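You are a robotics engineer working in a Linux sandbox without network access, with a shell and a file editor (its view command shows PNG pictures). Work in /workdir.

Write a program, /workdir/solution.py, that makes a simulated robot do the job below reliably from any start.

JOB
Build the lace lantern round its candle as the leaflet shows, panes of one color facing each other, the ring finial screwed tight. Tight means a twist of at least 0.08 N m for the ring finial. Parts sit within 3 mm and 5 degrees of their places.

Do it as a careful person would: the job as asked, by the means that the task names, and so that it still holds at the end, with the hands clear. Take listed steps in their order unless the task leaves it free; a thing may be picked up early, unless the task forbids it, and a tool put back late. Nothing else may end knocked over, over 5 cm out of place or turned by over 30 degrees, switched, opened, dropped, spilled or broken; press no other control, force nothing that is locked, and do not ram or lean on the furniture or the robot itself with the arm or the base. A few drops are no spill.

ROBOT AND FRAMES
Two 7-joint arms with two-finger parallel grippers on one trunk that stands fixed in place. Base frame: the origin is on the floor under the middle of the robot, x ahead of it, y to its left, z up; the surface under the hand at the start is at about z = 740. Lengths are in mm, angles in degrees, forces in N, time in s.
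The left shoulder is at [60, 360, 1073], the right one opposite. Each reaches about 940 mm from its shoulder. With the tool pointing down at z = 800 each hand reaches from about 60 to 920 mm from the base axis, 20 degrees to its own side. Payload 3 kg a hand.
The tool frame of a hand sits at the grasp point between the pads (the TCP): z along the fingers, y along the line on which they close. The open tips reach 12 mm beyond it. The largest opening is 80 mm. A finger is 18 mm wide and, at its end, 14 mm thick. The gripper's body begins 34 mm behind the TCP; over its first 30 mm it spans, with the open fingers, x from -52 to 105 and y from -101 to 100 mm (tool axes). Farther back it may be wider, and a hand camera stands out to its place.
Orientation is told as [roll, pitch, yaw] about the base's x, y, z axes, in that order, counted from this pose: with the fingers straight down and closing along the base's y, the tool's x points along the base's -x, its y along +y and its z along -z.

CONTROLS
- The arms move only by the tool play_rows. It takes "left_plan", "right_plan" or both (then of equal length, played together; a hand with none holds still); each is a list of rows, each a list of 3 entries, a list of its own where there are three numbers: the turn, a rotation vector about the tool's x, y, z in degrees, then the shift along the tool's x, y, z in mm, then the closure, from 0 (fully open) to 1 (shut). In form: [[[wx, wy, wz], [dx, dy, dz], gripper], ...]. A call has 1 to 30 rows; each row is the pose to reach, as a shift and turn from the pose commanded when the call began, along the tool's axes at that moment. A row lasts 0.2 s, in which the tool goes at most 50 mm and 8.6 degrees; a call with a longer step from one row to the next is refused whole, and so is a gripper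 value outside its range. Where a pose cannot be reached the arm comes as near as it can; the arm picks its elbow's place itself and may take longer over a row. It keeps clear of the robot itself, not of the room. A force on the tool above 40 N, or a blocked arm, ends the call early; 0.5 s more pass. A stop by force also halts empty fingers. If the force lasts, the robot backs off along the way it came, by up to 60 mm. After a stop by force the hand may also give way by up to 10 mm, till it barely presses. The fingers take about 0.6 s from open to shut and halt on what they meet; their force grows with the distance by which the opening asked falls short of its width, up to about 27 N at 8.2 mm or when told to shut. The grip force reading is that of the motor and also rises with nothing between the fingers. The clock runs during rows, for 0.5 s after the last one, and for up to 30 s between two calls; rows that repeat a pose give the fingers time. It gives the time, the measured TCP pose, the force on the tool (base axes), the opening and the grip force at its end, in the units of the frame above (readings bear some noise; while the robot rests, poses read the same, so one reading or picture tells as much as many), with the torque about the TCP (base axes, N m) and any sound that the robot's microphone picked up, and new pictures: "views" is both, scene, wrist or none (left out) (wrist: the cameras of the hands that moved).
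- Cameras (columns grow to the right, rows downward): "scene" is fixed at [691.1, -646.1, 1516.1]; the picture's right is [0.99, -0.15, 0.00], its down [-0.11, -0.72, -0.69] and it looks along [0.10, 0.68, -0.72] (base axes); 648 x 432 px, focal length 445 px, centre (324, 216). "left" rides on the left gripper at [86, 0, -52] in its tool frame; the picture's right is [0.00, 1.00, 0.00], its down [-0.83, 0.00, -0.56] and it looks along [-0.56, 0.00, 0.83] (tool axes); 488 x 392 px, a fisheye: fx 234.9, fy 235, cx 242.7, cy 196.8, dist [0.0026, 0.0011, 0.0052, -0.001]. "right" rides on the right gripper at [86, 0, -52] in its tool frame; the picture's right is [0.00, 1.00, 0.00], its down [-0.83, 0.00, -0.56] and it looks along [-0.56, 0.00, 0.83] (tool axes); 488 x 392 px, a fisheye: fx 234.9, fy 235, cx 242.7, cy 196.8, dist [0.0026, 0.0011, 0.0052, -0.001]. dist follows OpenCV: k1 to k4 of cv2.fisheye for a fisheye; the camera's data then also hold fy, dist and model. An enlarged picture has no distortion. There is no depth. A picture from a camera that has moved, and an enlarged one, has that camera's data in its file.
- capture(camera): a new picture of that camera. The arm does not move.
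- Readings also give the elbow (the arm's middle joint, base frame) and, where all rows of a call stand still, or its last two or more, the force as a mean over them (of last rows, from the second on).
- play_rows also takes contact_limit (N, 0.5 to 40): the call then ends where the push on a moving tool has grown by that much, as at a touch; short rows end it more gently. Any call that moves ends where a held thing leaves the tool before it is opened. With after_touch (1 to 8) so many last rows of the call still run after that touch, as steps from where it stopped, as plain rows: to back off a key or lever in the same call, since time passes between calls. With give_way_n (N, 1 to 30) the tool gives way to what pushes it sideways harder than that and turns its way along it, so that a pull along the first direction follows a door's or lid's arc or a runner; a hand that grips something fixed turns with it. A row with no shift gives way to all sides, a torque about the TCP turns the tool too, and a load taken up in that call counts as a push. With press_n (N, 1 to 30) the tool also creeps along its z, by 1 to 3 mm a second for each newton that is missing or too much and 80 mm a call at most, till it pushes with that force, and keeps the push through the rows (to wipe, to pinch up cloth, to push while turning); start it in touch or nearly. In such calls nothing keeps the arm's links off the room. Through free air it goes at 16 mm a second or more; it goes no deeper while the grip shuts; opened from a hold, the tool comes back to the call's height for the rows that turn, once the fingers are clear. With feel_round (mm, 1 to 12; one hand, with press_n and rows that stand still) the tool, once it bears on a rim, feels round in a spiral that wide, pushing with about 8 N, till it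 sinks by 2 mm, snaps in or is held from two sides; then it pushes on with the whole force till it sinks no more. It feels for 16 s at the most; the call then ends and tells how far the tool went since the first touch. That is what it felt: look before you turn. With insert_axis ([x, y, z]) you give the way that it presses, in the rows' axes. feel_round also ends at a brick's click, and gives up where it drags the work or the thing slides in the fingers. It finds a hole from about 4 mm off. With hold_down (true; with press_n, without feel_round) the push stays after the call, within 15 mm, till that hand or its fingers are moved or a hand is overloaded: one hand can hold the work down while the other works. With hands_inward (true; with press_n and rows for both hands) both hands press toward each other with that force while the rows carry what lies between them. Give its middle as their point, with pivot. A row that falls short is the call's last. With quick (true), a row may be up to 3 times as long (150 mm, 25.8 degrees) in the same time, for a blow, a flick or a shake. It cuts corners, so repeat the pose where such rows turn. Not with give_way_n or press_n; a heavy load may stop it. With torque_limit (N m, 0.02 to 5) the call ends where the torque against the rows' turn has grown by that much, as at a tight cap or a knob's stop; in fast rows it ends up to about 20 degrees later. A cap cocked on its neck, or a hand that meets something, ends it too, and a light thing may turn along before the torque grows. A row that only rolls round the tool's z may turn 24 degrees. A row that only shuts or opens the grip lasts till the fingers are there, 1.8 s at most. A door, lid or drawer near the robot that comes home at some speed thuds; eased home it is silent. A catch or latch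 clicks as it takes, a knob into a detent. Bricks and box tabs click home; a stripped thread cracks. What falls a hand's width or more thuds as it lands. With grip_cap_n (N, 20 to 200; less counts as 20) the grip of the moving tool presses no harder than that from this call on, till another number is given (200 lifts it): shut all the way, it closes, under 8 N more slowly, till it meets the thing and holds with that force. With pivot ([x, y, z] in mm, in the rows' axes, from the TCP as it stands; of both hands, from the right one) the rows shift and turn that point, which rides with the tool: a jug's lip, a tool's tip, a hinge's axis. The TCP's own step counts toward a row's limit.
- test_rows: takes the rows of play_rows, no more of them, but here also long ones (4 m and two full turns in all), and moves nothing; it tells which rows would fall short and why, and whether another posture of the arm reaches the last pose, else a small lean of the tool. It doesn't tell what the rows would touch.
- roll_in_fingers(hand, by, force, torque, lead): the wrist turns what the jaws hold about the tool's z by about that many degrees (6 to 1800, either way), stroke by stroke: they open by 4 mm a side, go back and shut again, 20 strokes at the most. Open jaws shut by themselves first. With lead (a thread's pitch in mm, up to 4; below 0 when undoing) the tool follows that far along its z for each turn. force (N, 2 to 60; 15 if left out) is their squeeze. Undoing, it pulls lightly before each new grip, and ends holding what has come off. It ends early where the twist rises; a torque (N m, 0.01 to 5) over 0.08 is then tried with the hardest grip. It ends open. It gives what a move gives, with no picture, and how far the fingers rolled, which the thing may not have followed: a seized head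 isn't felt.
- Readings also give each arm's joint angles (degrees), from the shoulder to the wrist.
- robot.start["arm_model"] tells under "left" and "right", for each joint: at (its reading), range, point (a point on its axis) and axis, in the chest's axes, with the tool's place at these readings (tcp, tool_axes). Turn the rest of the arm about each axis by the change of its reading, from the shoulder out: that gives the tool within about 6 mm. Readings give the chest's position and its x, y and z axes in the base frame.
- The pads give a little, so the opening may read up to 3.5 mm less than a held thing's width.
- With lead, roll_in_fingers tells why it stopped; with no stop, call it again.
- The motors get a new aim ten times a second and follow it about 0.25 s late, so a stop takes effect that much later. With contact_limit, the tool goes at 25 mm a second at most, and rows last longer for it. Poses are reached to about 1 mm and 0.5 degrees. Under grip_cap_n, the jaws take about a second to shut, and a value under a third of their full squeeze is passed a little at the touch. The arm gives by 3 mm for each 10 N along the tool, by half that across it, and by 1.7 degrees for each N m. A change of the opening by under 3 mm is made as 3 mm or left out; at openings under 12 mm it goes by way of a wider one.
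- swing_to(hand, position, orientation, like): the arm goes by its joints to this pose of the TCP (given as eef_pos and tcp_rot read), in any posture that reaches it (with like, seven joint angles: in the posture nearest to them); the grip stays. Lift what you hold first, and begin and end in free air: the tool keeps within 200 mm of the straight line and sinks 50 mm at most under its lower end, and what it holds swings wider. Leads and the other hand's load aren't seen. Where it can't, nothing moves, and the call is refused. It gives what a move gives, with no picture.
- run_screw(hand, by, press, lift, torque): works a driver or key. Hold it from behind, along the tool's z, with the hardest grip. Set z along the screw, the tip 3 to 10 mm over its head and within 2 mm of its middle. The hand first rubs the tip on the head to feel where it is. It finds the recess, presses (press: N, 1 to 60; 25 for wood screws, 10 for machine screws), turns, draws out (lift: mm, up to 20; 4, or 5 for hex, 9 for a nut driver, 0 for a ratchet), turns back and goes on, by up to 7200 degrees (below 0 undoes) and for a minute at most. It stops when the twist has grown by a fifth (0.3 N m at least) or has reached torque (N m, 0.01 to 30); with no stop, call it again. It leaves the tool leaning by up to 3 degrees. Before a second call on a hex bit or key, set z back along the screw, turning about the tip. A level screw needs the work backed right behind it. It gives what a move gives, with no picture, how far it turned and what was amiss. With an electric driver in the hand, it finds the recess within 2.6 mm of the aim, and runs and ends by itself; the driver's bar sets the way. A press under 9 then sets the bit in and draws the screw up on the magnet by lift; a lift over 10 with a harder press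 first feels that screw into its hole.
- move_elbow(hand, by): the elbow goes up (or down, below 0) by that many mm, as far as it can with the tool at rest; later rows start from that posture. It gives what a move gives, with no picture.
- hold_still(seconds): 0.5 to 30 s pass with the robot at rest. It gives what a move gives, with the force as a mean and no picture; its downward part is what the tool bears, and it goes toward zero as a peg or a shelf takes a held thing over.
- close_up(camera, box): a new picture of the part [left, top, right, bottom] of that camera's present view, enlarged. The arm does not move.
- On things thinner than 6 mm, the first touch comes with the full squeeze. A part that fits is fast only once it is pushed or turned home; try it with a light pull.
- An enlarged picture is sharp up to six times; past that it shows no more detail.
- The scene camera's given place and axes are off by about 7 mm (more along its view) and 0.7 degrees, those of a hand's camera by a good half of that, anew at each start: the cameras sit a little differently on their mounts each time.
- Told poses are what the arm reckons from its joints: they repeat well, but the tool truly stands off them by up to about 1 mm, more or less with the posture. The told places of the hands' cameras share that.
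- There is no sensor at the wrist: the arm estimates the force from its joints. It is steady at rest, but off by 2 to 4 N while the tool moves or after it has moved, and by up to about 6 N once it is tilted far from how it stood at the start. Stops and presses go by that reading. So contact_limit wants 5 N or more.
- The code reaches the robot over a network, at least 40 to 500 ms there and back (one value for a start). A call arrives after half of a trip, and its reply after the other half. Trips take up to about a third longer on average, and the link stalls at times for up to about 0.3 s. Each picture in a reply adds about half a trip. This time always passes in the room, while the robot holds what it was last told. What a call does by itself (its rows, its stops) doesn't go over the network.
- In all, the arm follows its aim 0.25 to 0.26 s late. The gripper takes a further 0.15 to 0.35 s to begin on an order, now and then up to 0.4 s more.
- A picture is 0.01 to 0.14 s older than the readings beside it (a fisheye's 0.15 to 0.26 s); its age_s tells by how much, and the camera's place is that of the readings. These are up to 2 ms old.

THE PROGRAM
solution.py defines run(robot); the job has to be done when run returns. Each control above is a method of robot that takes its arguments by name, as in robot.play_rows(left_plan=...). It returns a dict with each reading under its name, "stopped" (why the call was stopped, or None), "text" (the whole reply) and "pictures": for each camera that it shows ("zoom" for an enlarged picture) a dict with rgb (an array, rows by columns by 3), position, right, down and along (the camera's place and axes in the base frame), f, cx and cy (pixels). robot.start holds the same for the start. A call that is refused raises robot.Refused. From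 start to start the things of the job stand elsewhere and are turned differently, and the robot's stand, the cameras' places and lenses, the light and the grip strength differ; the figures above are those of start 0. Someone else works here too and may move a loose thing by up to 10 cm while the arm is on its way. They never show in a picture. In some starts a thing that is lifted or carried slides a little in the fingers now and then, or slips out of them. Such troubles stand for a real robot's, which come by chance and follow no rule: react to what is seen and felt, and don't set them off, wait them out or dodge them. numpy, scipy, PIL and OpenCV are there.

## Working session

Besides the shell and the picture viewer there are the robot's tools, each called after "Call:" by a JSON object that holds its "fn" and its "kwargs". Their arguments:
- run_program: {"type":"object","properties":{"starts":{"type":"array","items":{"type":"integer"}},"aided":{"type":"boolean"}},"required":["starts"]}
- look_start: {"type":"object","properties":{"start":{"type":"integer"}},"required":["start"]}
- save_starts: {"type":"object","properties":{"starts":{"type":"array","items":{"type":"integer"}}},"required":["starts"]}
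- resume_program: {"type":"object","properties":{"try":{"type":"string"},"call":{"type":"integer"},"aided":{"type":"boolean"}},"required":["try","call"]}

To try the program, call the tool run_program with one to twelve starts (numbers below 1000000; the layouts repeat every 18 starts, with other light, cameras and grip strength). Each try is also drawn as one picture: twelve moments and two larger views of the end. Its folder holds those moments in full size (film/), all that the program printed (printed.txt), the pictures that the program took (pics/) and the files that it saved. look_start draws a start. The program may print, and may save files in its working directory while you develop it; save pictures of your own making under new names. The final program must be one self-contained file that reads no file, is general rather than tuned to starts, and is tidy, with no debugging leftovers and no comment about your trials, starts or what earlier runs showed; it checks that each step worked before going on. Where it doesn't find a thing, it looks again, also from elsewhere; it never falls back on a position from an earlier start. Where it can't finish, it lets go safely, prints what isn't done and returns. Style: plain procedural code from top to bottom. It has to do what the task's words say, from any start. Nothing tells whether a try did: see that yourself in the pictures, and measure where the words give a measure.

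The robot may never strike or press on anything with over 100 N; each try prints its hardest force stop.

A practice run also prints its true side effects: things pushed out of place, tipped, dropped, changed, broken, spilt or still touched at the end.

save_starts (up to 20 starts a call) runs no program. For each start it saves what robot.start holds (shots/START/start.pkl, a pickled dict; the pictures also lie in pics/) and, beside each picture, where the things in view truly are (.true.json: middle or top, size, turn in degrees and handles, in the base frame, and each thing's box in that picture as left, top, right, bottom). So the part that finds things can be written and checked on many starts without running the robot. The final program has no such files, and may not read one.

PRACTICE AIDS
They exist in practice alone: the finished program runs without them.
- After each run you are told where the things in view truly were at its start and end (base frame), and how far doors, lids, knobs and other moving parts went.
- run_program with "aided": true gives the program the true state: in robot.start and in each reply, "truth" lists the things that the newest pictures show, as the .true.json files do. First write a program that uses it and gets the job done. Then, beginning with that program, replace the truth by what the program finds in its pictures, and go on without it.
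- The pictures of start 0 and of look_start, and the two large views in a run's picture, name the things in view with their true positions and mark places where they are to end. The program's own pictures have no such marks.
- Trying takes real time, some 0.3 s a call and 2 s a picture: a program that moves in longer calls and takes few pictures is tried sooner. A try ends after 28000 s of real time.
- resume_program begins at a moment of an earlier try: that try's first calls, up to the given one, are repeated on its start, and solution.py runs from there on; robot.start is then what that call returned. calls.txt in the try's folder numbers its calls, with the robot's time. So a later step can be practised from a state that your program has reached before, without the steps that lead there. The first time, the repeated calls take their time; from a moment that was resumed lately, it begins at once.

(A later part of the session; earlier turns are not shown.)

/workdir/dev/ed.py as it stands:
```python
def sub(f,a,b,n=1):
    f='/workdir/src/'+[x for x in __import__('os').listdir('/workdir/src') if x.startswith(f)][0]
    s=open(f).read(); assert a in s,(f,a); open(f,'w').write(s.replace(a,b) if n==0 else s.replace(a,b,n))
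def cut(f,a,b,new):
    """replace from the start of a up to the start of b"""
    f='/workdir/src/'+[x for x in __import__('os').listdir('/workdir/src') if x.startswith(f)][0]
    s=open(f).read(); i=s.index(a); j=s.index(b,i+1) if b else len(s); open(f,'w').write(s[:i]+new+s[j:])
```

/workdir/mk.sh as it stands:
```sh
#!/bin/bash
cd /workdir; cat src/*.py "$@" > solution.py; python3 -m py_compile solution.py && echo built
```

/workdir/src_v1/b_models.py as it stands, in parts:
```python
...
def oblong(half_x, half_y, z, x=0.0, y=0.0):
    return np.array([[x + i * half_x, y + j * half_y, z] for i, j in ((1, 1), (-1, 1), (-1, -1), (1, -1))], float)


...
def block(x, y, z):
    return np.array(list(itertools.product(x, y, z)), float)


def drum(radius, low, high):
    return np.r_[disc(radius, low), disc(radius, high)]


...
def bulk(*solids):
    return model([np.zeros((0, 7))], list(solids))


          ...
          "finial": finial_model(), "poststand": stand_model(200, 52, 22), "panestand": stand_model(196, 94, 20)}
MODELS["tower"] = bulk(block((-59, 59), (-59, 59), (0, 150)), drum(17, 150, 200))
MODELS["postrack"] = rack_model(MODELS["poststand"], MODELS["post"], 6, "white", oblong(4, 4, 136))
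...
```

```bash
cd /workdir; cat > /tmp/e.py <<'EOF'
from ed import *
sub('b_','''bulk(block((-59, 59), (-59, 59), (0, 150)), drum(17, 150, 200))''','''bulk(block((-60, 60), (-60, 60), (0, 151)), np.r_[oblong(52, 52, 154), oblong(14, 14, 180)],
                       drum(18, 150, 202))''')
EOF
cd dev; PYTHONPATH=. python3 /tmp/e.py; python3 t4.py 6 1 & python3 t4.py 13 3; wait; cd ..; ./mk.sh dev/dbg.py
```

```text
6 [648. -28.] 18 pl:r0/36 PARK no so:r10/27 ca:l0/74 fr:l0/75 ro:r0/128 fi:l0/11 OK 11.0
1 [ 648. -100.] -72 pl:r0/64 PARK no so:r10/34 ca:l30/18 fr:l0/83 ro:r0/46 PARK fi:l18/46 [794. 164.] fi:l0/36 OK 12.8
13 [664.  44.] 180 pl:l0/70 PARK fi:r12/15 [776. -79.] PARK no PARK fi:r12/15 [ 616. -184.] PARK so:r21/8 [780. -80.] so:r0/28 ca:l0/121 fr:l0/101 ro:r0/77 fi:r0/209 OK 34.6
3 [ 648. -116.] 12 PARK fi:l12/35 [785.  39.] pl:r0/67 so:r10/27 ca:l0/28 fr:l0/82 ro:r0/163 fi:l12/35 OK 10.5
built
```

Call:
{"fn": "run_program", "kwargs": {"starts": [37,39,40,42,43,44,45,46,47,48,51,53], "aided": true}}

```text
start 37: the program crashed; ended at 0 s after 1 calls; force stops 0; side effects: none; picture: runs/032_start37/film.png
truly, at the start (base frame, mm): lantern plinth middle [782.0, -78.0, 750.0], turned -79.0 degrees; candle socket middle [847.0, -219.0, 755.0], turned -72.0 degrees; votive candle middle [900.0, 195.0, 764.0], turned 59.0 degrees; grooved post middle [705.0, 131.0, 814.0], turned -111.0 degrees; grooved post middle [656.0, 149.0, 814.0], turned -111.0 degrees; grooved post middle [608.0, 168.0, 814.0], turned -111.0 degrees; grooved post middle [559.0, 187.0, 814.0], turned -111.0 degrees; pink lace pane middle [743.0, -420.0, 799.0], turned -77.0 degrees; teal lace pane middle [692.0, -431.0, 799.0], turned -77.0 degrees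; teal lace pane middle [794.0, -408.0, 799.0], turned -77.0 degrees; pink lace pane middle [844.0, -396.0, 799.0], turned -77.0 degrees; crown frame middle [639.0, 34.0, 749.0], turned -74.0 degrees; lantern roof middle [692.0, -282.0, 770.0], turned -83.0 degrees; ring finial middle [812.0, 114.0, 747.0], turned -16.0 degrees; pane stand middle [771.0, -413.0, 750.0], turned 13.0 degrees; post stand middle [632.0, 159.0, 751.0], turned -21.0 degrees
truly, at the end (base frame, mm): lantern plinth middle [782.0, -78.0, 750.0], turned -79.0 degrees; candle socket middle [847.0, -219.0, 755.0], turned -72.0 degrees; votive candle middle [900.0, 195.0, 764.0], turned 59.0 degrees; grooved post middle [705.0, 131.0, 814.0], turned -111.0 degrees; grooved post middle [656.0, 149.0, 814.0], turned -111.0 degrees; grooved post middle [608.0, 168.0, 814.0], turned -111.0 degrees; grooved post middle [559.0, 187.0, 814.0], turned -111.0 degrees; pink lace pane middle [743.0, -420.0, 799.0], turned -77.0 degrees; teal lace pane middle [692.0, -431.0, 799.0], turned -77.0 degrees; teal lace pane middle [794.0, -408.0, 799.0], turned -77.0 degrees; pink lace pane middle [844.0, -396.0, 799.0], turned -77.0 degrees; crown frame middle [639.0, 34.0, 749.0], turned -74.0 degrees; lantern roof middle [692.0, -282.0, 770.0], turned -83.0 degrees; ring finial middle [812.0, 114.0, 747.0], turned -16.0 degrees; pane stand middle [771.0, -413.0, 750.0], turned 13.0 degrees; post stand middle [632.0, 159.0, 751.0], turned -21.0 degrees
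Traceback (most recent call last):
  File "solution.py", line 1636, in run
    survey()
    ~~~~~~^^
  File "solution.py", line 1137, in survey
    calibrate(hand)
    ~~~~~~~~~^^^^^^
  File "solution.py", line 1688, in g
    try: r=f(*a,**k)
           ~^^^^^^^^
  File "solution.py", line 580, in calibrate
    views = [photo(hand, carry(AT[hand], block((-9, 9), (side * 40, side * 58), (-8, 12))), 18) for side in (1, -1)]
             ~~~~~^^^^^^^^^^^^^^^^^^^^^^^^^^^^^^^^^^^^^^^^^^^^^^^^^^^^^^^^^^^^^^^^^^^^^^^^^^^^^
  File "solution.py", line 1664, in photo
    log(' photo',_N[0],tag,hand[0],'f',round(v['f']),'track',six(d))
    ~~~^^^^^^^^^^^^^^^^^^^^^^^^^^^^^^^^^^^^^^^^^^^^^^^^^^^^^^^^^^^^^
  File "solution.py", line 1652, in log
    print(f"[{LINK.get('calls',0)} {LINK.get('t',0):.0f}s]",*a,file=_LOG,flush=True)
    ~~~~~^^^^^^^^^^^^^^^^^^^^^^^^^^^^^^^^^^^^^^^^^^^^^^^^^^^^^^^^^^^^^^^^^^^^^^^^^^^
TypeError: print() got an unexpected keyword argument 'file'

start 39: the program crashed; ended at 0 s after 1 calls; force stops 0; side effects: none; picture: runs/032_start39/film.png
truly, at the start (base frame, mm): lantern plinth middle [767.0, -117.0, 750.0], turned -47.0 degrees; candle socket middle [851.0, -227.0, 755.0], turned 78.0 degrees; votive candle middle [792.0, 133.0, 764.0], turned 34.0 degrees; grooved post middle [735.0, 186.0, 814.0], turned -65.0 degrees; grooved post middle [688.0, 164.0, 814.0], turned -65.0 degrees; grooved post middle [640.0, 142.0, 814.0], turned -65.0 degrees; grooved post middle [593.0, 120.0, 814.0], turned -65.0 degrees; pink lace pane middle [783.0, -421.0, 799.0], turned -54.0 degrees; teal lace pane middle [741.0, -451.0, 799.0], turned -54.0 degrees; teal lace pane middle [825.0, -390.0, 799.0], turned -54.0 degrees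; pink lace pane middle [867.0, -359.0, 799.0], turned -54.0 degrees; crown frame middle [663.0, 42.0, 749.0], turned -43.0 degrees; lantern roof middle [693.0, -276.0, 770.0], turned -63.0 degrees; ring finial middle [610.0, -173.0, 747.0], turned -22.0 degrees; post stand middle [664.0, 153.0, 751.0], turned 25.0 degrees; pane stand middle [806.0, -404.0, 750.0], turned 36.0 degrees
truly, at the end (base frame, mm): lantern plinth middle [767.0, -117.0, 750.0], turned -47.0 degrees; candle socket middle [851.0, -227.0, 755.0], turned 78.0 degrees; votive candle middle [792.0, 133.0, 764.0], turned 34.0 degrees; grooved post middle [735.0, 186.0, 814.0], turned -65.0 degrees; grooved post middle [688.0, 164.0, 814.0], turned -65.0 degrees; grooved post middle [640.0, 142.0, 814.0], turned -65.0 degrees; grooved post middle [593.0, 120.0, 814.0], turned -65.0 degrees; pink lace pane middle [783.0, -421.0, 799.0], turned -54.0 degrees; teal lace pane middle [741.0, -451.0, 799.0], turned -54.0 degrees; teal lace pane middle [825.0, -390.0, 799.0], turned -54.0 degrees; pink lace pane middle [867.0, -359.0, 799.0], turned -54.0 degrees; crown frame middle [663.0, 42.0, 749.0], turned -43.0 degrees; lantern roof middle [693.0, -276.0, 770.0], turned -63.0 degrees; ring finial middle [610.0, -173.0, 747.0], turned -22.0 degrees; post stand middle [664.0, 153.0, 751.0], turned 25.0 degrees; pane stand middle [806.0, -404.0, 750.0], turned 36.0 degrees
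Traceback (most recent call last):
  File "solution.py", line 1636, in run
    survey()
    ~~~~~~^^
  File "solution.py", line 1137, in survey
    calibrate(hand)
    ~~~~~~~~~^^^^^^
  File "solution.py", line 1688, in g
    try: r=f(*a,**k)
           ~^^^^^^^^
  File "solution.py", line 580, in calibrate
    views = [photo(hand, carry(AT[hand], block((-9, 9), (side * 40, side * 58), (-8, 12))), 18) for side in (1, -1)]
             ~~~~~^^^^^^^^^^^^^^^^^^^^^^^^^^^^^^^^^^^^^^^^^^^^^^^^^^^^^^^^^^^^^^^^^^^^^^^^^^^^^
  File "solution.py", line 1664, in photo
    log(' photo',_N[0],tag,hand[0],'f',round(v['f']),'track',six(d))
    ~~~^^^^^^^^^^^^^^^^^^^^^^^^^^^^^^^^^^^^^^^^^^^^^^^^^^^^^^^^^^^^^
  File "solution.py", line 1652, in log
    print(f"[{LINK.get('calls',0)} {LINK.get('t',0):.0f}s]",*a,file=_LOG,flush=True)
    ~~~~~^^^^^^^^^^^^^^^^^^^^^^^^^^^^^^^^^^^^^^^^^^^^^^^^^^^^^^^^^^^^^^^^^^^^^^^^^^^
TypeError: print() got an unexpected keyword argument 'file'

start 40: the program crashed; ended at 1 s after 1 calls; force stops 0; side effects: none; picture: runs/032_start40/film.png
truly, at the start (base frame, mm): lantern plinth middle [800.0, -132.0, 750.0], turned -97.0 degrees; candle socket middle [874.0, -278.0, 755.0], turned 177.0 degrees; votive candle middle [790.0, 99.0, 764.0], turned 23.0 degrees; grooved post middle [754.0, 195.0, 814.0], turned -85.0 degrees; grooved post middle [702.0, 190.0, 814.0], turned -85.0 degrees; grooved post middle [650.0, 186.0, 814.0], turned -85.0 degrees; grooved post middle [598.0, 181.0, 814.0], turned -85.0 degrees; pink lace pane middle [754.0, -419.0, 799.0], turned -82.0 degrees; teal lace pane middle [703.0, -425.0, 799.0], turned -82.0 degrees; teal lace pane middle [806.0, -412.0, 799.0], turned -82.0 degrees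; pink lace pane middle [858.0, -405.0, 799.0], turned -82.0 degrees; crown frame middle [635.0, 57.0, 749.0], turned -57.0 degrees; lantern roof middle [686.0, -256.0, 770.0], turned -88.0 degrees; ring finial middle [632.0, -142.0, 747.0], turned 64.0 degrees; post stand middle [676.0, 188.0, 751.0], turned 5.0 degrees; purple satin spool middle [535.0, 473.0, 774.0], turned 11.0 degrees
truly, at the end (base frame, mm): lantern plinth middle [800.0, -132.0, 750.0], turned -97.0 degrees; candle socket middle [874.0, -278.0, 755.0], turned 177.0 degrees; votive candle middle [790.0, 99.0, 764.0], turned 23.0 degrees; grooved post middle [754.0, 195.0, 814.0], turned -85.0 degrees; grooved post middle [702.0, 190.0, 814.0], turned -85.0 degrees; grooved post middle [650.0, 186.0, 814.0], turned -85.0 degrees; grooved post middle [598.0, 181.0, 814.0], turned -85.0 degrees; pink lace pane middle [754.0, -419.0, 799.0], turned -82.0 degrees; teal lace pane middle [703.0, -425.0, 799.0], turned -82.0 degrees; teal lace pane middle [806.0, -412.0, 799.0], turned -82.0 degrees; pink lace pane middle [858.0, -405.0, 799.0], turned -82.0 degrees; crown frame middle [635.0, 57.0, 749.0], turned -57.0 degrees; lantern roof middle [686.0, -256.0, 770.0], turned -88.0 degrees; ring finial middle [632.0, -142.0, 747.0], turned 64.0 degrees; post stand middle [676.0, 188.0, 751.0], turned 5.0 degrees; purple satin spool middle [535.0, 473.0, 774.0], turned 11.0 degrees
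Traceback (most recent call last):
  File "solution.py", line 1636, in run
    survey()
    ~~~~~~^^
  File "solution.py", line 1137, in survey
    calibrate(hand)
    ~~~~~~~~~^^^^^^
  File "solution.py", line 1688, in g
    try: r=f(*a,**k)
           ~^^^^^^^^
  File "solution.py", line 580, in calibrate
    views = [photo(hand, carry(AT[hand], block((-9, 9), (side * 40, side * 58), (-8, 12))), 18) for side in (1, -1)]
             ~~~~~^^^^^^^^^^^^^^^^^^^^^^^^^^^^^^^^^^^^^^^^^^^^^^^^^^^^^^^^^^^^^^^^^^^^^^^^^^^^^
  File "solution.py", line 1664, in photo
    log(' photo',_N[0],tag,hand[0],'f',round(v['f']),'track',six(d))
    ~~~^^^^^^^^^^^^^^^^^^^^^^^^^^^^^^^^^^^^^^^^^^^^^^^^^^^^^^^^^^^^^
  File "solution.py", line 1652, in log
    print(f"[{LINK.get('calls',0)} {LINK.get('t',0):.0f}s]",*a,file=_LOG,flush=True)
    ~~~~~^^^^^^^^^^^^^^^^^^^^^^^^^^^^^^^^^^^^^^^^^^^^^^^^^^^^^^^^^^^^^^^^^^^^^^^^^^^
TypeError: print() got an unexpected keyword argument 'file'

start 42: the program crashed; ended at 0 s after 1 calls; force stops 0; side effects: none; picture: runs/032_start42/film.png
truly, at the start (base frame, mm): lantern plinth middle [752.0, -44.0, 750.0], turned -67.0 degrees; candle socket middle [838.0, -146.0, 755.0], turned -66.0 degrees; votive candle middle [780.0, 257.0, 764.0], turned 169.0 degrees; grooved post middle [734.0, 190.0, 814.0], turned -102.0 degrees; grooved post middle [683.0, 201.0, 814.0], turned -102.0 degrees; grooved post middle [632.0, 211.0, 814.0], turned -102.0 degrees; grooved post middle [581.0, 222.0, 814.0], turned -102.0 degrees; pink lace pane middle [793.0, -327.0, 799.0], turned -104.0 degrees; teal lace pane middle [742.0, -314.0, 799.0], turned -104.0 degrees; teal lace pane middle [843.0, -339.0, 799.0], turned -104.0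 degrees; pink lace pane middle [894.0, -351.0, 799.0], turned -104.0 degrees; crown frame middle [639.0, 104.0, 749.0], turned -74.0 degrees; lantern roof middle [672.0, -175.0, 770.0], turned -49.0 degrees; ring finial middle [794.0, 130.0, 747.0], turned -122.0 degrees; post stand middle [657.0, 206.0, 751.0], turned -12.0 degrees; purple satin spool middle [535.0, 544.0, 774.0], turned 11.0 degrees
truly, at the end (base frame, mm): lantern plinth middle [752.0, -44.0, 750.0], turned -67.0 degrees; candle socket middle [838.0, -146.0, 755.0], turned -66.0 degrees; votive candle middle [780.0, 257.0, 764.0], turned 169.0 degrees; grooved post middle [734.0, 190.0, 814.0], turned -102.0 degrees; grooved post middle [683.0, 201.0, 814.0], turned -102.0 degrees; grooved post middle [632.0, 211.0, 814.0], turned -102.0 degrees; grooved post middle [581.0, 222.0, 814.0], turned -102.0 degrees; pink lace pane middle [793.0, -327.0, 799.0], turned -104.0 degrees; teal lace pane middle [742.0, -314.0, 799.0], turned -104.0 degrees; teal lace pane middle [843.0, -339.0, 799.0], turned -104.0 degrees; pink lace pane middle [894.0, -351.0, 799.0], turned -104.0 degrees; crown frame middle [639.0, 104.0, 749.0], turned -74.0 degrees; lantern roof middle [672.0, -175.0, 770.0], turned -49.0 degrees; ring finial middle [794.0, 130.0, 747.0], turned -122.0 degrees; post stand middle [657.0, 206.0, 751.0], turned -12.0 degrees; purple satin spool middle [535.0, 544.0, 774.0], turned 11.0 degrees
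Traceback (most recent call last):
  File "solution.py", line 1636, in run
    survey()
    ~~~~~~^^
  File "solution.py", line 1137, in survey
    calibrate(hand)
    ~~~~~~~~~^^^^^^
  File "solution.py", line 1688, in g
    try: r=f(*a,**k)
           ~^^^^^^^^
  File "solution.py", line 580, in calibrate
    views = [photo(hand, carry(AT[hand], block((-9, 9), (side * 40, side * 58), (-8, 12))), 18) for side in (1, -1)]
             ~~~~~^^^^^^^^^^^^^^^^^^^^^^^^^^^^^^^^^^^^^^^^^^^^^^^^^^^^^^^^^^^^^^^^^^^^^^^^^^^^^
  File "solution.py", line 1664, in photo
    log(' photo',_N[0],tag,hand[0],'f',round(v['f']),'track',six(d))
    ~~~^^^^^^^^^^^^^^^^^^^^^^^^^^^^^^^^^^^^^^^^^^^^^^^^^^^^^^^^^^^^^
  File "solution.py", line 1652, in log
    print(f"[{LINK.get('calls',0)} {LINK.get('t',0):.0f}s]",*a,file=_LOG,flush=True)
    ~~~~~^^^^^^^^^^^^^^^^^^^^^^^^^^^^^^^^^^^^^^^^^^^^^^^^^^^^^^^^^^^^^^^^^^^^^^^^^^^
TypeError: print() got an unexpected keyword argument 'file'

start 43: the program crashed; ended at 1 s after 1 calls; force stops 0; side effects: none; picture: runs/032_start43/film.png
truly, at the start (base frame, mm): lantern plinth middle [758.0, -46.0, 750.0], turned -61.0 degrees; candle socket middle [822.0, -157.0, 755.0], turned -50.0 degrees; votive candle middle [823.0, 190.0, 764.0], turned 42.0 degrees; grooved post middle [733.0, 261.0, 814.0], turned -114.0 degrees; grooved post middle [686.0, 282.0, 814.0], turned -114.0 degrees; grooved post middle [638.0, 304.0, 814.0], turned -114.0 degrees; grooved post middle [591.0, 325.0, 814.0], turned -114.0 degrees; pink lace pane middle [741.0, -350.0, 799.0], turned -79.0 degrees; teal lace pane middle [690.0, -360.0, 799.0], turned -79.0 degrees; teal lace pane middle [792.0, -340.0, 799.0], turned -79.0 degrees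; pink lace pane middle [843.0, -330.0, 799.0], turned -79.0 degrees; crown frame middle [652.0, 80.0, 749.0], turned -51.0 degrees; lantern roof middle [692.0, -211.0, 770.0], turned -83.0 degrees; ring finial middle [596.0, -26.0, 747.0], turned -48.0 degrees; post stand middle [662.0, 293.0, 751.0], turned -24.0 degrees; leaf pair middle [737.0, -656.0, 745.0], turned -84.0 degrees
truly, at the end (base frame, mm): lantern plinth middle [758.0, -46.0, 750.0], turned -61.0 degrees; candle socket middle [822.0, -157.0, 755.0], turned -50.0 degrees; votive candle middle [823.0, 190.0, 764.0], turned 42.0 degrees; grooved post middle [733.0, 261.0, 814.0], turned -114.0 degrees; grooved post middle [686.0, 282.0, 814.0], turned -114.0 degrees; grooved post middle [638.0, 304.0, 814.0], turned -114.0 degrees; grooved post middle [591.0, 325.0, 814.0], turned -114.0 degrees; pink lace pane middle [741.0, -350.0, 799.0], turned -79.0 degrees; teal lace pane middle [690.0, -360.0, 799.0], turned -79.0 degrees; teal lace pane middle [792.0, -340.0, 799.0], turned -79.0 degrees; pink lace pane middle [843.0, -330.0, 799.0], turned -79.0 degrees; crown frame middle [652.0, 80.0, 749.0], turned -51.0 degrees; lantern roof middle [692.0, -211.0, 770.0], turned -83.0 degrees; ring finial middle [596.0, -26.0, 747.0], turned -48.0 degrees; post stand middle [662.0, 293.0, 751.0], turned -24.0 degrees; leaf pair middle [737.0, -656.0, 745.0], turned -84.0 degrees
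Traceback (most recent call last):
  File "solution.py", line 1636, in run
    survey()
    ~~~~~~^^
  File "solution.py", line 1137, in survey
    calibrate(hand)
    ~~~~~~~~~^^^^^^
  File "solution.py", line 1688, in g
    try: r=f(*a,**k)
           ~^^^^^^^^
  File "solution.py", line 580, in calibrate
    views = [photo(hand, carry(AT[hand], block((-9, 9), (side * 40, side * 58), (-8, 12))), 18) for side in (1, -1)]
             ~~~~~^^^^^^^^^^^^^^^^^^^^^^^^^^^^^^^^^^^^^^^^^^^^^^^^^^^^^^^^^^^^^^^^^^^^^^^^^^^^^
  File "solution.py", line 1664, in photo
    log(' photo',_N[0],tag,hand[0],'f',round(v['f']),'track',six(d))
    ~~~^^^^^^^^^^^^^^^^^^^^^^^^^^^^^^^^^^^^^^^^^^^^^^^^^^^^^^^^^^^^^
  File "solution.py", line 1652, in log
    print(f"[{LINK.get('calls',0)} {LINK.get('t',0):.0f}s]",*a,file=_LOG,flush=True)
    ~~~~~^^^^^^^^^^^^^^^^^^^^^^^^^^^^^^^^^^^^^^^^^^^^^^^^^^^^^^^^^^^^^^^^^^^^^^^^^^^
TypeError: print() got an unexpected keyword argument 'file'

start 44: the program crashed; ended at 0 s after 1 calls; force stops 0; side effects: none; picture: runs/032_start44/film.png
truly, at the start (base frame, mm): lantern plinth middle [756.0, 1.0, 750.0], turned -102.0 degrees; candle socket middle [814.0, -153.0, 755.0], turned -50.0 degrees; votive candle middle [757.0, 220.0, 764.0], turned 76.0 degrees; grooved post middle [725.0, 343.0, 814.0], turned -71.0 degrees; grooved post middle [675.0, 327.0, 814.0], turned -71.0 degrees; grooved post middle [626.0, 310.0, 814.0], turned -71.0 degrees; grooved post middle [577.0, 293.0, 814.0], turned -71.0 degrees; pink lace pane middle [705.0, -314.0, 799.0], turned -79.0 degrees; teal lace pane middle [654.0, -324.0, 799.0], turned -79.0 degrees; teal lace pane middle [756.0, -304.0, 799.0], turned -79.0 degrees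; pink lace pane middle [807.0, -294.0, 799.0], turned -79.0 degrees; crown frame middle [610.0, 148.0, 749.0], turned -85.0 degrees; lantern roof middle [627.0, -116.0, 770.0], turned 23.0 degrees; ring finial middle [581.0, -14.0, 747.0], turned -25.0 degrees; post stand middle [651.0, 318.0, 751.0], turned 19.0 degrees; purple satin spool middle [499.0, 579.0, 774.0], turned 11.0 degrees
truly, at the end (base frame, mm): lantern plinth middle [756.0, 1.0, 750.0], turned -102.0 degrees; candle socket middle [814.0, -153.0, 755.0], turned -50.0 degrees; votive candle middle [757.0, 220.0, 764.0], turned 76.0 degrees; grooved post middle [725.0, 343.0, 814.0], turned -71.0 degrees; grooved post middle [675.0, 327.0, 814.0], turned -71.0 degrees; grooved post middle [626.0, 310.0, 814.0], turned -71.0 degrees; grooved post middle [577.0, 293.0, 814.0], turned -71.0 degrees; pink lace pane middle [705.0, -314.0, 799.0], turned -79.0 degrees; teal lace pane middle [654.0, -324.0, 799.0], turned -79.0 degrees; teal lace pane middle [756.0, -304.0, 799.0], turned -79.0 degrees; pink lace pane middle [807.0, -294.0, 799.0], turned -79.0 degrees; crown frame middle [610.0, 148.0, 749.0], turned -85.0 degrees; lantern roof middle [627.0, -116.0, 770.0], turned 23.0 degrees; ring finial middle [581.0, -14.0, 747.0], turned -25.0 degrees; post stand middle [651.0, 318.0, 751.0], turned 19.0 degrees; purple satin spool middle [499.0, 579.0, 774.0], turned 11.0 degrees
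Traceback (most recent call last):
  File "solution.py", line 1636, in run
    survey()
    ~~~~~~^^
  File "solution.py", line 1137, in survey
    calibrate(hand)
    ~~~~~~~~~^^^^^^
  File "solution.py", line 1688, in g
    try: r=f(*a,**k)
           ~^^^^^^^^
  File "solution.py", line 580, in calibrate
    views = [photo(hand, carry(AT[hand], block((-9, 9), (side * 40, side * 58), (-8, 12))), 18) for side in (1, -1)]
             ~~~~~^^^^^^^^^^^^^^^^^^^^^^^^^^^^^^^^^^^^^^^^^^^^^^^^^^^^^^^^^^^^^^^^^^^^^^^^^^^^^
  File "solution.py", line 1664, in photo
    log(' photo',_N[0],tag,hand[0],'f',round(v['f']),'track',six(d))
    ~~~^^^^^^^^^^^^^^^^^^^^^^^^^^^^^^^^^^^^^^^^^^^^^^^^^^^^^^^^^^^^^
  File "solution.py", line 1652, in log
    print(f"[{LINK.get('calls',0)} {LINK.get('t',0):.0f}s]",*a,file=_LOG,flush=True)
    ~~~~~^^^^^^^^^^^^^^^^^^^^^^^^^^^^^^^^^^^^^^^^^^^^^^^^^^^^^^^^^^^^^^^^^^^^^^^^^^^
TypeError: print() got an unexpected keyword argument 'file'

start 45: the program crashed; ended at 0 s after 1 calls; force stops 0; side effects: none; picture: runs/032_start45/film.png
truly, at the start (base frame, mm): lantern plinth middle [769.0, -80.0, 750.0], turned -73.0 degrees; candle socket middle [882.0, -280.0, 755.0], turned 131.0 degrees; votive candle middle [862.0, 236.0, 764.0], turned 6.0 degrees; grooved post middle [739.0, 267.0, 814.0], turned -40.0 degrees; grooved post middle [705.0, 227.0, 814.0], turned -40.0 degrees; grooved post middle [671.0, 188.0, 814.0], turned -40.0 degrees; grooved post middle [637.0, 148.0, 814.0], turned -40.0 degrees; pink lace pane middle [741.0, -420.0, 799.0], turned -79.0 degrees; teal lace pane middle [690.0, -430.0, 799.0], turned -79.0 degrees; teal lace pane middle [792.0, -410.0, 799.0], turned -79.0 degrees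; pink lace pane middle [843.0, -400.0, 799.0], turned -79.0 degrees; crown frame middle [657.0, 51.0, 749.0], turned -65.0 degrees; lantern roof middle [685.0, -259.0, 770.0], turned -75.0 degrees; ring finial middle [603.0, -65.0, 747.0], turned 158.0 degrees; post stand middle [688.0, 207.0, 751.0], turned 50.0 degrees; purple satin spool middle [535.0, 473.0, 774.0], turned 11.0 degrees
truly, at the end (base frame, mm): lantern plinth middle [769.0, -80.0, 750.0], turned -73.0 degrees; candle socket middle [882.0, -280.0, 755.0], turned 131.0 degrees; votive candle middle [862.0, 236.0, 764.0], turned 6.0 degrees; grooved post middle [739.0, 267.0, 814.0], turned -40.0 degrees; grooved post middle [705.0, 227.0, 814.0], turned -40.0 degrees; grooved post middle [671.0, 188.0, 814.0], turned -40.0 degrees; grooved post middle [637.0, 148.0, 814.0], turned -40.0 degrees; pink lace pane middle [741.0, -420.0, 799.0], turned -79.0 degrees; teal lace pane middle [690.0, -430.0, 799.0], turned -79.0 degrees; teal lace pane middle [792.0, -410.0, 799.0], turned -79.0 degrees; pink lace pane middle [843.0, -400.0, 799.0], turned -79.0 degrees; crown frame middle [657.0, 51.0, 749.0], turned -65.0 degrees; lantern roof middle [685.0, -259.0, 770.0], turned -75.0 degrees; ring finial middle [603.0, -65.0, 747.0], turned 158.0 degrees; post stand middle [688.0, 207.0, 751.0], turned 50.0 degrees; purple satin spool middle [535.0, 473.0, 774.0], turned 11.0 degrees
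Traceback (most recent call last):
  File "solution.py", line 1636, in run
    survey()
    ~~~~~~^^
  File "solution.py", line 1137, in survey
    calibrate(hand)
    ~~~~~~~~~^^^^^^
  File "solution.py", line 1688, in g
    try: r=f(*a,**k)
           ~^^^^^^^^
  File "solution.py", line 580, in calibrate
    views = [photo(hand, carry(AT[hand], block((-9, 9), (side * 40, side * 58), (-8, 12))), 18) for side in (1, -1)]
             ~~~~~^^^^^^^^^^^^^^^^^^^^^^^^^^^^^^^^^^^^^^^^^^^^^^^^^^^^^^^^^^^^^^^^^^^^^^^^^^^^^
  File "solution.py", line 1664, in photo
    log(' photo',_N[0],tag,hand[0],'f',round(v['f']),'track',six(d))
    ~~~^^^^^^^^^^^^^^^^^^^^^^^^^^^^^^^^^^^^^^^^^^^^^^^^^^^^^^^^^^^^^
  File "solution.py", line 1652, in log
    print(f"[{LINK.get('calls',0)} {LINK.get('t',0):.0f}s]",*a,file=_LOG,flush=True)
    ~~~~~^^^^^^^^^^^^^^^^^^^^^^^^^^^^^^^^^^^^^^^^^^^^^^^^^^^^^^^^^^^^^^^^^^^^^^^^^^^
TypeError: print() got an unexpected keyword argument 'file'

start 46: the program crashed; ended at 1 s after 1 calls; force stops 0; side effects: none; picture: runs/032_start46/film.png
truly, at the start (base frame, mm): lantern plinth middle [789.0, -11.0, 750.0], turned -99.0 degrees; candle socket middle [863.0, -146.0, 755.0], turned 95.0 degrees; votive candle middle [828.0, 213.0, 764.0], turned -126.0 degrees; grooved post middle [722.0, 307.0, 814.0], turned -62.0 degrees; grooved post middle [676.0, 282.0, 814.0], turned -62.0 degrees; grooved post middle [630.0, 258.0, 814.0], turned -62.0 degrees; grooved post middle [584.0, 234.0, 814.0], turned -62.0 degrees; pink lace pane middle [787.0, -324.0, 799.0], turned -94.0 degrees; teal lace pane middle [735.0, -320.0, 799.0], turned -94.0 degrees; teal lace pane middle [839.0, -328.0, 799.0], turned -94.0 degrees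; pink lace pane middle [890.0, -331.0, 799.0], turned -94.0 degrees; crown frame middle [672.0, 120.0, 749.0], turned -72.0 degrees; lantern roof middle [713.0, -175.0, 770.0], turned -96.0 degrees; ring finial middle [607.0, -68.0, 747.0], turned -96.0 degrees; post stand middle [653.0, 270.0, 751.0], turned 28.0 degrees; pane stand middle [815.0, -326.0, 750.0], turned -4.0 degrees
truly, at the end (base frame, mm): lantern plinth middle [789.0, -11.0, 750.0], turned -99.0 degrees; candle socket middle [863.0, -146.0, 755.0], turned 95.0 degrees; votive candle middle [828.0, 213.0, 764.0], turned -126.0 degrees; grooved post middle [722.0, 307.0, 814.0], turned -62.0 degrees; grooved post middle [676.0, 282.0, 814.0], turned -62.0 degrees; grooved post middle [630.0, 258.0, 814.0], turned -62.0 degrees; grooved post middle [584.0, 234.0, 814.0], turned -62.0 degrees; pink lace pane middle [787.0, -324.0, 799.0], turned -94.0 degrees; teal lace pane middle [735.0, -320.0, 799.0], turned -94.0 degrees; teal lace pane middle [839.0, -328.0, 799.0], turned -94.0 degrees; pink lace pane middle [890.0, -331.0, 799.0], turned -94.0 degrees; crown frame middle [672.0, 120.0, 749.0], turned -72.0 degrees; lantern roof middle [713.0, -175.0, 770.0], turned -96.0 degrees; ring finial middle [607.0, -68.0, 747.0], turned -96.0 degrees; post stand middle [653.0, 270.0, 751.0], turned 28.0 degrees; pane stand middle [815.0, -326.0, 750.0], turned -4.0 degrees
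Traceback (most recent call last):
  File "solution.py", line 1636, in run
    survey()
    ~~~~~~^^
  File "solution.py", line 1137, in survey
    calibrate(hand)
    ~~~~~~~~~^^^^^^
  File "solution.py", line 1688, in g
    try: r=f(*a,**k)
           ~^^^^^^^^
  File "solution.py", line 580, in calibrate
    views = [photo(hand, carry(AT[hand], block((-9, 9), (side * 40, side * 58), (-8, 12))), 18) for side in (1, -1)]
             ~~~~~^^^^^^^^^^^^^^^^^^^^^^^^^^^^^^^^^^^^^^^^^^^^^^^^^^^^^^^^^^^^^^^^^^^^^^^^^^^^^
  File "solution.py", line 1664, in photo
    log(' photo',_N[0],tag,hand[0],'f',round(v['f']),'track',six(d))
    ~~~^^^^^^^^^^^^^^^^^^^^^^^^^^^^^^^^^^^^^^^^^^^^^^^^^^^^^^^^^^^^^
  File "solution.py", line 1652, in log
    print(f"[{LINK.get('calls',0)} {LINK.get('t',0):.0f}s]",*a,file=_LOG,flush=True)
    ~~~~~^^^^^^^^^^^^^^^^^^^^^^^^^^^^^^^^^^^^^^^^^^^^^^^^^^^^^^^^^^^^^^^^^^^^^^^^^^^
TypeError: print() got an unexpected keyword argument 'file'

start 47: the program crashed; ended at 0 s after 1 calls; force stops 0; side effects: none; picture: runs/032_start47/film.png
truly, at the start (base frame, mm): lantern plinth middle [781.0, -76.0, 750.0], turned -99.0 degrees; candle socket middle [877.0, -278.0, 755.0], turned -97.0 degrees; votive candle middle [931.0, 212.0, 764.0], turned -78.0 degrees; grooved post middle [768.0, 141.0, 814.0], turned -98.0 degrees; grooved post middle [716.0, 148.0, 814.0], turned -98.0 degrees; grooved post middle [665.0, 154.0, 814.0], turned -98.0 degrees; grooved post middle [613.0, 161.0, 814.0], turned -98.0 degrees; pink lace pane middle [761.0, -413.0, 799.0], turned -93.0 degrees; teal lace pane middle [709.0, -411.0, 799.0], turned -93.0 degrees; teal lace pane middle [813.0, -416.0, 799.0], turned -93.0 degrees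; pink lace pane middle [865.0, -418.0, 799.0], turned -93.0 degrees; crown frame middle [639.0, 34.0, 749.0], turned -74.0 degrees; lantern roof middle [656.0, -276.0, 770.0], turned 179.0 degrees; ring finial middle [605.0, -138.0, 747.0], turned -5.0 degrees; post stand middle [690.0, 151.0, 751.0], turned -8.0 degrees; pane stand middle [790.0, -414.0, 750.0], turned -3.0 degrees
truly, at the end (base frame, mm): lantern plinth middle [781.0, -76.0, 750.0], turned -99.0 degrees; candle socket middle [877.0, -278.0, 755.0], turned -97.0 degrees; votive candle middle [931.0, 212.0, 764.0], turned -78.0 degrees; grooved post middle [768.0, 141.0, 814.0], turned -98.0 degrees; grooved post middle [716.0, 148.0, 814.0], turned -98.0 degrees; grooved post middle [665.0, 154.0, 814.0], turned -98.0 degrees; grooved post middle [613.0, 161.0, 814.0], turned -98.0 degrees; pink lace pane middle [761.0, -413.0, 799.0], turned -93.0 degrees; teal lace pane middle [709.0, -411.0, 799.0], turned -93.0 degrees; teal lace pane middle [813.0, -416.0, 799.0], turned -93.0 degrees; pink lace pane middle [865.0, -418.0, 799.0], turned -93.0 degrees; crown frame middle [639.0, 34.0, 749.0], turned -74.0 degrees; lantern roof middle [656.0, -276.0, 770.0], turned 179.0 degrees; ring finial middle [605.0, -138.0, 747.0], turned -5.0 degrees; post stand middle [690.0, 151.0, 751.0], turned -8.0 degrees; pane stand middle [790.0, -414.0, 750.0], turned -3.0 degrees
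Traceback (most recent call last):
  File "solution.py", line 1636, in run
    survey()
    ~~~~~~^^
  File "solution.py", line 1137, in survey
    calibrate(hand)
    ~~~~~~~~~^^^^^^
  File "solution.py", line 1688, in g
    try: r=f(*a,**k)
           ~^^^^^^^^
  File "solution.py", line 580, in calibrate
    views = [photo(hand, carry(AT[hand], block((-9, 9), (side * 40, side * 58), (-8, 12))), 18) for side in (1, -1)]
             ~~~~~^^^^^^^^^^^^^^^^^^^^^^^^^^^^^^^^^^^^^^^^^^^^^^^^^^^^^^^^^^^^^^^^^^^^^^^^^^^^^
  File "solution.py", line 1664, in photo
    log(' photo',_N[0],tag,hand[0],'f',round(v['f']),'track',six(d))
    ~~~^^^^^^^^^^^^^^^^^^^^^^^^^^^^^^^^^^^^^^^^^^^^^^^^^^^^^^^^^^^^^
  File "solution.py", line 1652, in log
    print(f"[{LINK.get('calls',0)} {LINK.get('t',0):.0f}s]",*a,file=_LOG,flush=True)
    ~~~~~^^^^^^^^^^^^^^^^^^^^^^^^^^^^^^^^^^^^^^^^^^^^^^^^^^^^^^^^^^^^^^^^^^^^^^^^^^^
TypeError: print() got an unexpected keyword argument 'file'

start 48: the program crashed; ended at 0 s after 1 calls; force stops 0; side effects: none; picture: runs/032_start48/film.png
truly, at the start (base frame, mm): lantern plinth middle [737.0, 57.0, 750.0], turned 55.0 degrees; candle socket middle [847.0, -30.0, 755.0], turned 49.0 degrees; votive candle middle [762.0, 306.0, 764.0], turned 129.0 degrees; grooved post middle [744.0, 397.0, 814.0], turned -76.0 degrees; grooved post middle [693.0, 385.0, 814.0], turned -76.0 degrees; grooved post middle [643.0, 373.0, 814.0], turned -76.0 degrees; grooved post middle [592.0, 360.0, 814.0], turned -76.0 degrees; pink lace pane middle [759.0, -205.0, 799.0], turned -83.0 degrees; teal lace pane middle [707.0, -211.0, 799.0], turned -83.0 degrees; teal lace pane middle [810.0, -198.0, 799.0], turned -83.0 degrees;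 pink lace pane middle [862.0, -191.0, 799.0], turned -83.0 degrees; crown frame middle [640.0, 243.0, 749.0], turned -55.0 degrees; lantern roof middle [665.0, -81.0, 770.0], turned -42.0 degrees; ring finial middle [613.0, 32.0, 747.0], turned 127.0 degrees; red satin spool middle [525.0, 738.0, 774.0], turned -169.0 degrees; purple satin spool middle [535.0, 685.0, 774.0], turned 11.0 degrees
truly, at the end (base frame, mm): lantern plinth middle [737.0, 57.0, 750.0], turned 55.0 degrees; candle socket middle [847.0, -30.0, 755.0], turned 49.0 degrees; votive candle middle [762.0, 306.0, 764.0], turned 129.0 degrees; grooved post middle [744.0, 397.0, 814.0], turned -76.0 degrees; grooved post middle [693.0, 385.0, 814.0], turned -76.0 degrees; grooved post middle [643.0, 373.0, 814.0], turned -76.0 degrees; grooved post middle [592.0, 360.0, 814.0], turned -76.0 degrees; pink lace pane middle [759.0, -205.0, 799.0], turned -83.0 degrees; teal lace pane middle [707.0, -211.0, 799.0], turned -83.0 degrees; teal lace pane middle [810.0, -198.0, 799.0], turned -83.0 degrees; pink lace pane middle [862.0, -191.0, 799.0], turned -83.0 degrees; crown frame middle [640.0, 243.0, 749.0], turned -55.0 degrees; lantern roof middle [665.0, -81.0, 770.0], turned -42.0 degrees; ring finial middle [613.0, 32.0, 747.0], turned 127.0 degrees; red satin spool middle [525.0, 738.0, 774.0], turned -169.0 degrees; purple satin spool middle [535.0, 685.0, 774.0], turned 11.0 degrees
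Traceback (most recent call last):
  File "solution.py", line 1636, in run
    survey()
    ~~~~~~^^
  File "solution.py", line 1137, in survey
    calibrate(hand)
    ~~~~~~~~~^^^^^^
  File "solution.py", line 1688, in g
    try: r=f(*a,**k)
           ~^^^^^^^^
  File "solution.py", line 580, in calibrate
    views = [photo(hand, carry(AT[hand], block((-9, 9), (side * 40, side * 58), (-8, 12))), 18) for side in (1, -1)]
             ~~~~~^^^^^^^^^^^^^^^^^^^^^^^^^^^^^^^^^^^^^^^^^^^^^^^^^^^^^^^^^^^^^^^^^^^^^^^^^^^^^
  File "solution.py", line 1664, in photo
    log(' photo',_N[0],tag,hand[0],'f',round(v['f']),'track',six(d))
    ~~~^^^^^^^^^^^^^^^^^^^^^^^^^^^^^^^^^^^^^^^^^^^^^^^^^^^^^^^^^^^^^
  File "solution.py", line 1652, in log
    print(f"[{LINK.get('calls',0)} {LINK.get('t',0):.0f}s]",*a,file=_LOG,flush=True)
    ~~~~~^^^^^^^^^^^^^^^^^^^^^^^^^^^^^^^^^^^^^^^^^^^^^^^^^^^^^^^^^^^^^^^^^^^^^^^^^^^
TypeError: print() got an unexpected keyword argument 'file'

start 51: the program crashed; ended at 0 s after 1 calls; force stops 0; side effects: none; picture: runs/032_start51/film.png
truly, at the start (base frame, mm): lantern plinth middle [746.0, 39.0, 750.0], turned -72.0 degrees; candle socket middle [781.0, -114.0, 755.0], turned 132.0 degrees; votive candle middle [831.0, 189.0, 764.0], turned -88.0 degrees; grooved post middle [693.0, 308.0, 814.0], turned -107.0 degrees; grooved post middle [644.0, 324.0, 814.0], turned -107.0 degrees; grooved post middle [594.0, 339.0, 814.0], turned -107.0 degrees; grooved post middle [544.0, 355.0, 814.0], turned -107.0 degrees; pink lace pane middle [777.0, -311.0, 799.0], turned -43.0 degrees; teal lace pane middle [741.0, -349.0, 799.0], turned -43.0 degrees; teal lace pane middle [812.0, -273.0, 799.0], turned -43.0 degrees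; pink lace pane middle [848.0, -235.0, 799.0], turned -43.0 degrees; crown frame middle [603.0, 140.0, 749.0], turned -74.0 degrees; lantern roof middle [656.0, -176.0, 770.0], turned -38.0 degrees; ring finial middle [585.0, -67.0, 747.0], turned -6.0 degrees; post stand middle [619.0, 332.0, 751.0], turned -17.0 degrees; pane stand middle [796.0, -290.0, 750.0], turned 47.0 degrees
truly, at the end (base frame, mm): lantern plinth middle [746.0, 39.0, 750.0], turned -72.0 degrees; candle socket middle [781.0, -114.0, 755.0], turned 132.0 degrees; votive candle middle [831.0, 189.0, 764.0], turned -88.0 degrees; grooved post middle [693.0, 308.0, 814.0], turned -107.0 degrees; grooved post middle [644.0, 324.0, 814.0], turned -107.0 degrees; grooved post middle [594.0, 339.0, 814.0], turned -107.0 degrees; grooved post middle [544.0, 355.0, 814.0], turned -107.0 degrees; pink lace pane middle [777.0, -311.0, 799.0], turned -43.0 degrees; teal lace pane middle [741.0, -349.0, 799.0], turned -43.0 degrees; teal lace pane middle [812.0, -273.0, 799.0], turned -43.0 degrees; pink lace pane middle [848.0, -235.0, 799.0], turned -43.0 degrees; crown frame middle [603.0, 140.0, 749.0], turned -74.0 degrees; lantern roof middle [656.0, -176.0, 770.0], turned -38.0 degrees; ring finial middle [585.0, -67.0, 747.0], turned -6.0 degrees; post stand middle [619.0, 332.0, 751.0], turned -17.0 degrees; pane stand middle [796.0, -290.0, 750.0], turned 47.0 degrees
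Traceback (most recent call last):
  File "solution.py", line 1636, in run
    survey()
    ~~~~~~^^
  File "solution.py", line 1137, in survey
    calibrate(hand)
    ~~~~~~~~~^^^^^^
  File "solution.py", line 1688, in g
    try: r=f(*a,**k)
           ~^^^^^^^^
  File "solution.py", line 580, in calibrate
    views = [photo(hand, carry(AT[hand], block((-9, 9), (side * 40, side * 58), (-8, 12))), 18) for side in (1, -1)]
             ~~~~~^^^^^^^^^^^^^^^^^^^^^^^^^^^^^^^^^^^^^^^^^^^^^^^^^^^^^^^^^^^^^^^^^^^^^^^^^^^^^
  File "solution.py", line 1664, in photo
    log(' photo',_N[0],tag,hand[0],'f',round(v['f']),'track',six(d))
    ~~~^^^^^^^^^^^^^^^^^^^^^^^^^^^^^^^^^^^^^^^^^^^^^^^^^^^^^^^^^^^^^
  File "solution.py", line 1652, in log
    print(f"[{LINK.get('calls',0)} {LINK.get('t',0):.0f}s]",*a,file=_LOG,flush=True)
    ~~~~~^^^^^^^^^^^^^^^^^^^^^^^^^^^^^^^^^^^^^^^^^^^^^^^^^^^^^^^^^^^^^^^^^^^^^^^^^^^
TypeError: print() got an unexpected keyword argument 'file'

start 53: the program crashed; ended at 1 s after 1 calls; force stops 0; side effects: none; picture: runs/032_start53/film.png
truly, at the start (base frame, mm): lantern plinth middle [755.0, 26.0, 750.0], turned -65.0 degrees; candle socket middle [854.0, -84.0, 755.0], turned 31.0 degrees; votive candle middle [598.0, 45.0, 764.0], turned 2.0 degrees; grooved post middle [776.0, 378.0, 814.0], turned -79.0 degrees; grooved post middle [725.0, 368.0, 814.0], turned -79.0 degrees; grooved post middle [674.0, 358.0, 814.0], turned -79.0 degrees; grooved post middle [623.0, 348.0, 814.0], turned -79.0 degrees; pink lace pane middle [762.0, -273.0, 799.0], turned -78.0 degrees; teal lace pane middle [711.0, -284.0, 799.0], turned -78.0 degrees; teal lace pane middle [813.0, -263.0, 799.0], turned -78.0 degrees; pink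 lace pane middle [863.0, -252.0, 799.0], turned -78.0 degrees; crown frame middle [639.0, 175.0, 749.0], turned -74.0 degrees; lantern roof middle [692.0, -141.0, 770.0], turned -83.0 degrees; ring finial middle [637.0, -22.0, 747.0], turned 89.0 degrees; green satin spool middle [514.0, 720.0, 774.0], turned 11.0 degrees; red satin spool middle [525.0, 667.0, 774.0], turned -169.0 degrees
truly, at the end (base frame, mm): lantern plinth middle [755.0, 26.0, 750.0], turned -65.0 degrees; candle socket middle [854.0, -84.0, 755.0], turned 31.0 degrees; votive candle middle [598.0, 45.0, 764.0], turned 2.0 degrees; grooved post middle [776.0, 378.0, 814.0], turned -79.0 degrees; grooved post middle [725.0, 368.0, 814.0], turned -79.0 degrees; grooved post middle [674.0, 358.0, 814.0], turned -79.0 degrees; grooved post middle [623.0, 348.0, 814.0], turned -79.0 degrees; pink lace pane middle [762.0, -273.0, 799.0], turned -78.0 degrees; teal lace pane middle [711.0, -284.0, 799.0], turned -78.0 degrees; teal lace pane middle [813.0, -263.0, 799.0], turned -78.0 degrees; pink lace pane middle [863.0, -252.0, 799.0], turned -78.0 degrees; crown frame middle [639.0, 175.0, 749.0], turned -74.0 degrees; lantern roof middle [692.0, -141.0, 770.0], turned -83.0 degrees; ring finial middle [637.0, -22.0, 747.0], turned 89.0 degrees; green satin spool middle [514.0, 720.0, 774.0], turned 11.0 degrees; red satin spool middle [525.0, 667.0, 774.0], turned -169.0 degrees
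Traceback (most recent call last):
  File "solution.py", line 1636, in run
    survey()
    ~~~~~~^^
  File "solution.py", line 1137, in survey
    calibrate(hand)
    ~~~~~~~~~^^^^^^
  File "solution.py", line 1688, in g
    try: r=f(*a,**k)
           ~^^^^^^^^
  File "solution.py", line 580, in calibrate
    views = [photo(hand, carry(AT[hand], block((-9, 9), (side * 40, side * 58), (-8, 12))), 18) for side in (1, -1)]
             ~~~~~^^^^^^^^^^^^^^^^^^^^^^^^^^^^^^^^^^^^^^^^^^^^^^^^^^^^^^^^^^^^^^^^^^^^^^^^^^^^^
  File "solution.py", line 1664, in photo
    log(' photo',_N[0],tag,hand[0],'f',round(v['f']),'track',six(d))
    ~~~^^^^^^^^^^^^^^^^^^^^^^^^^^^^^^^^^^^^^^^^^^^^^^^^^^^^^^^^^^^^^
  File "solution.py", line 1652, in log
    print(f"[{LINK.get('calls',0)} {LINK.get('t',0):.0f}s]",*a,file=_LOG,flush=True)
    ~~~~~^^^^^^^^^^^^^^^^^^^^^^^^^^^^^^^^^^^^^^^^^^^^^^^^^^^^^^^^^^^^^^^^^^^^^^^^^^^
TypeError: print() got an unexpected keyword argument 'file'
```

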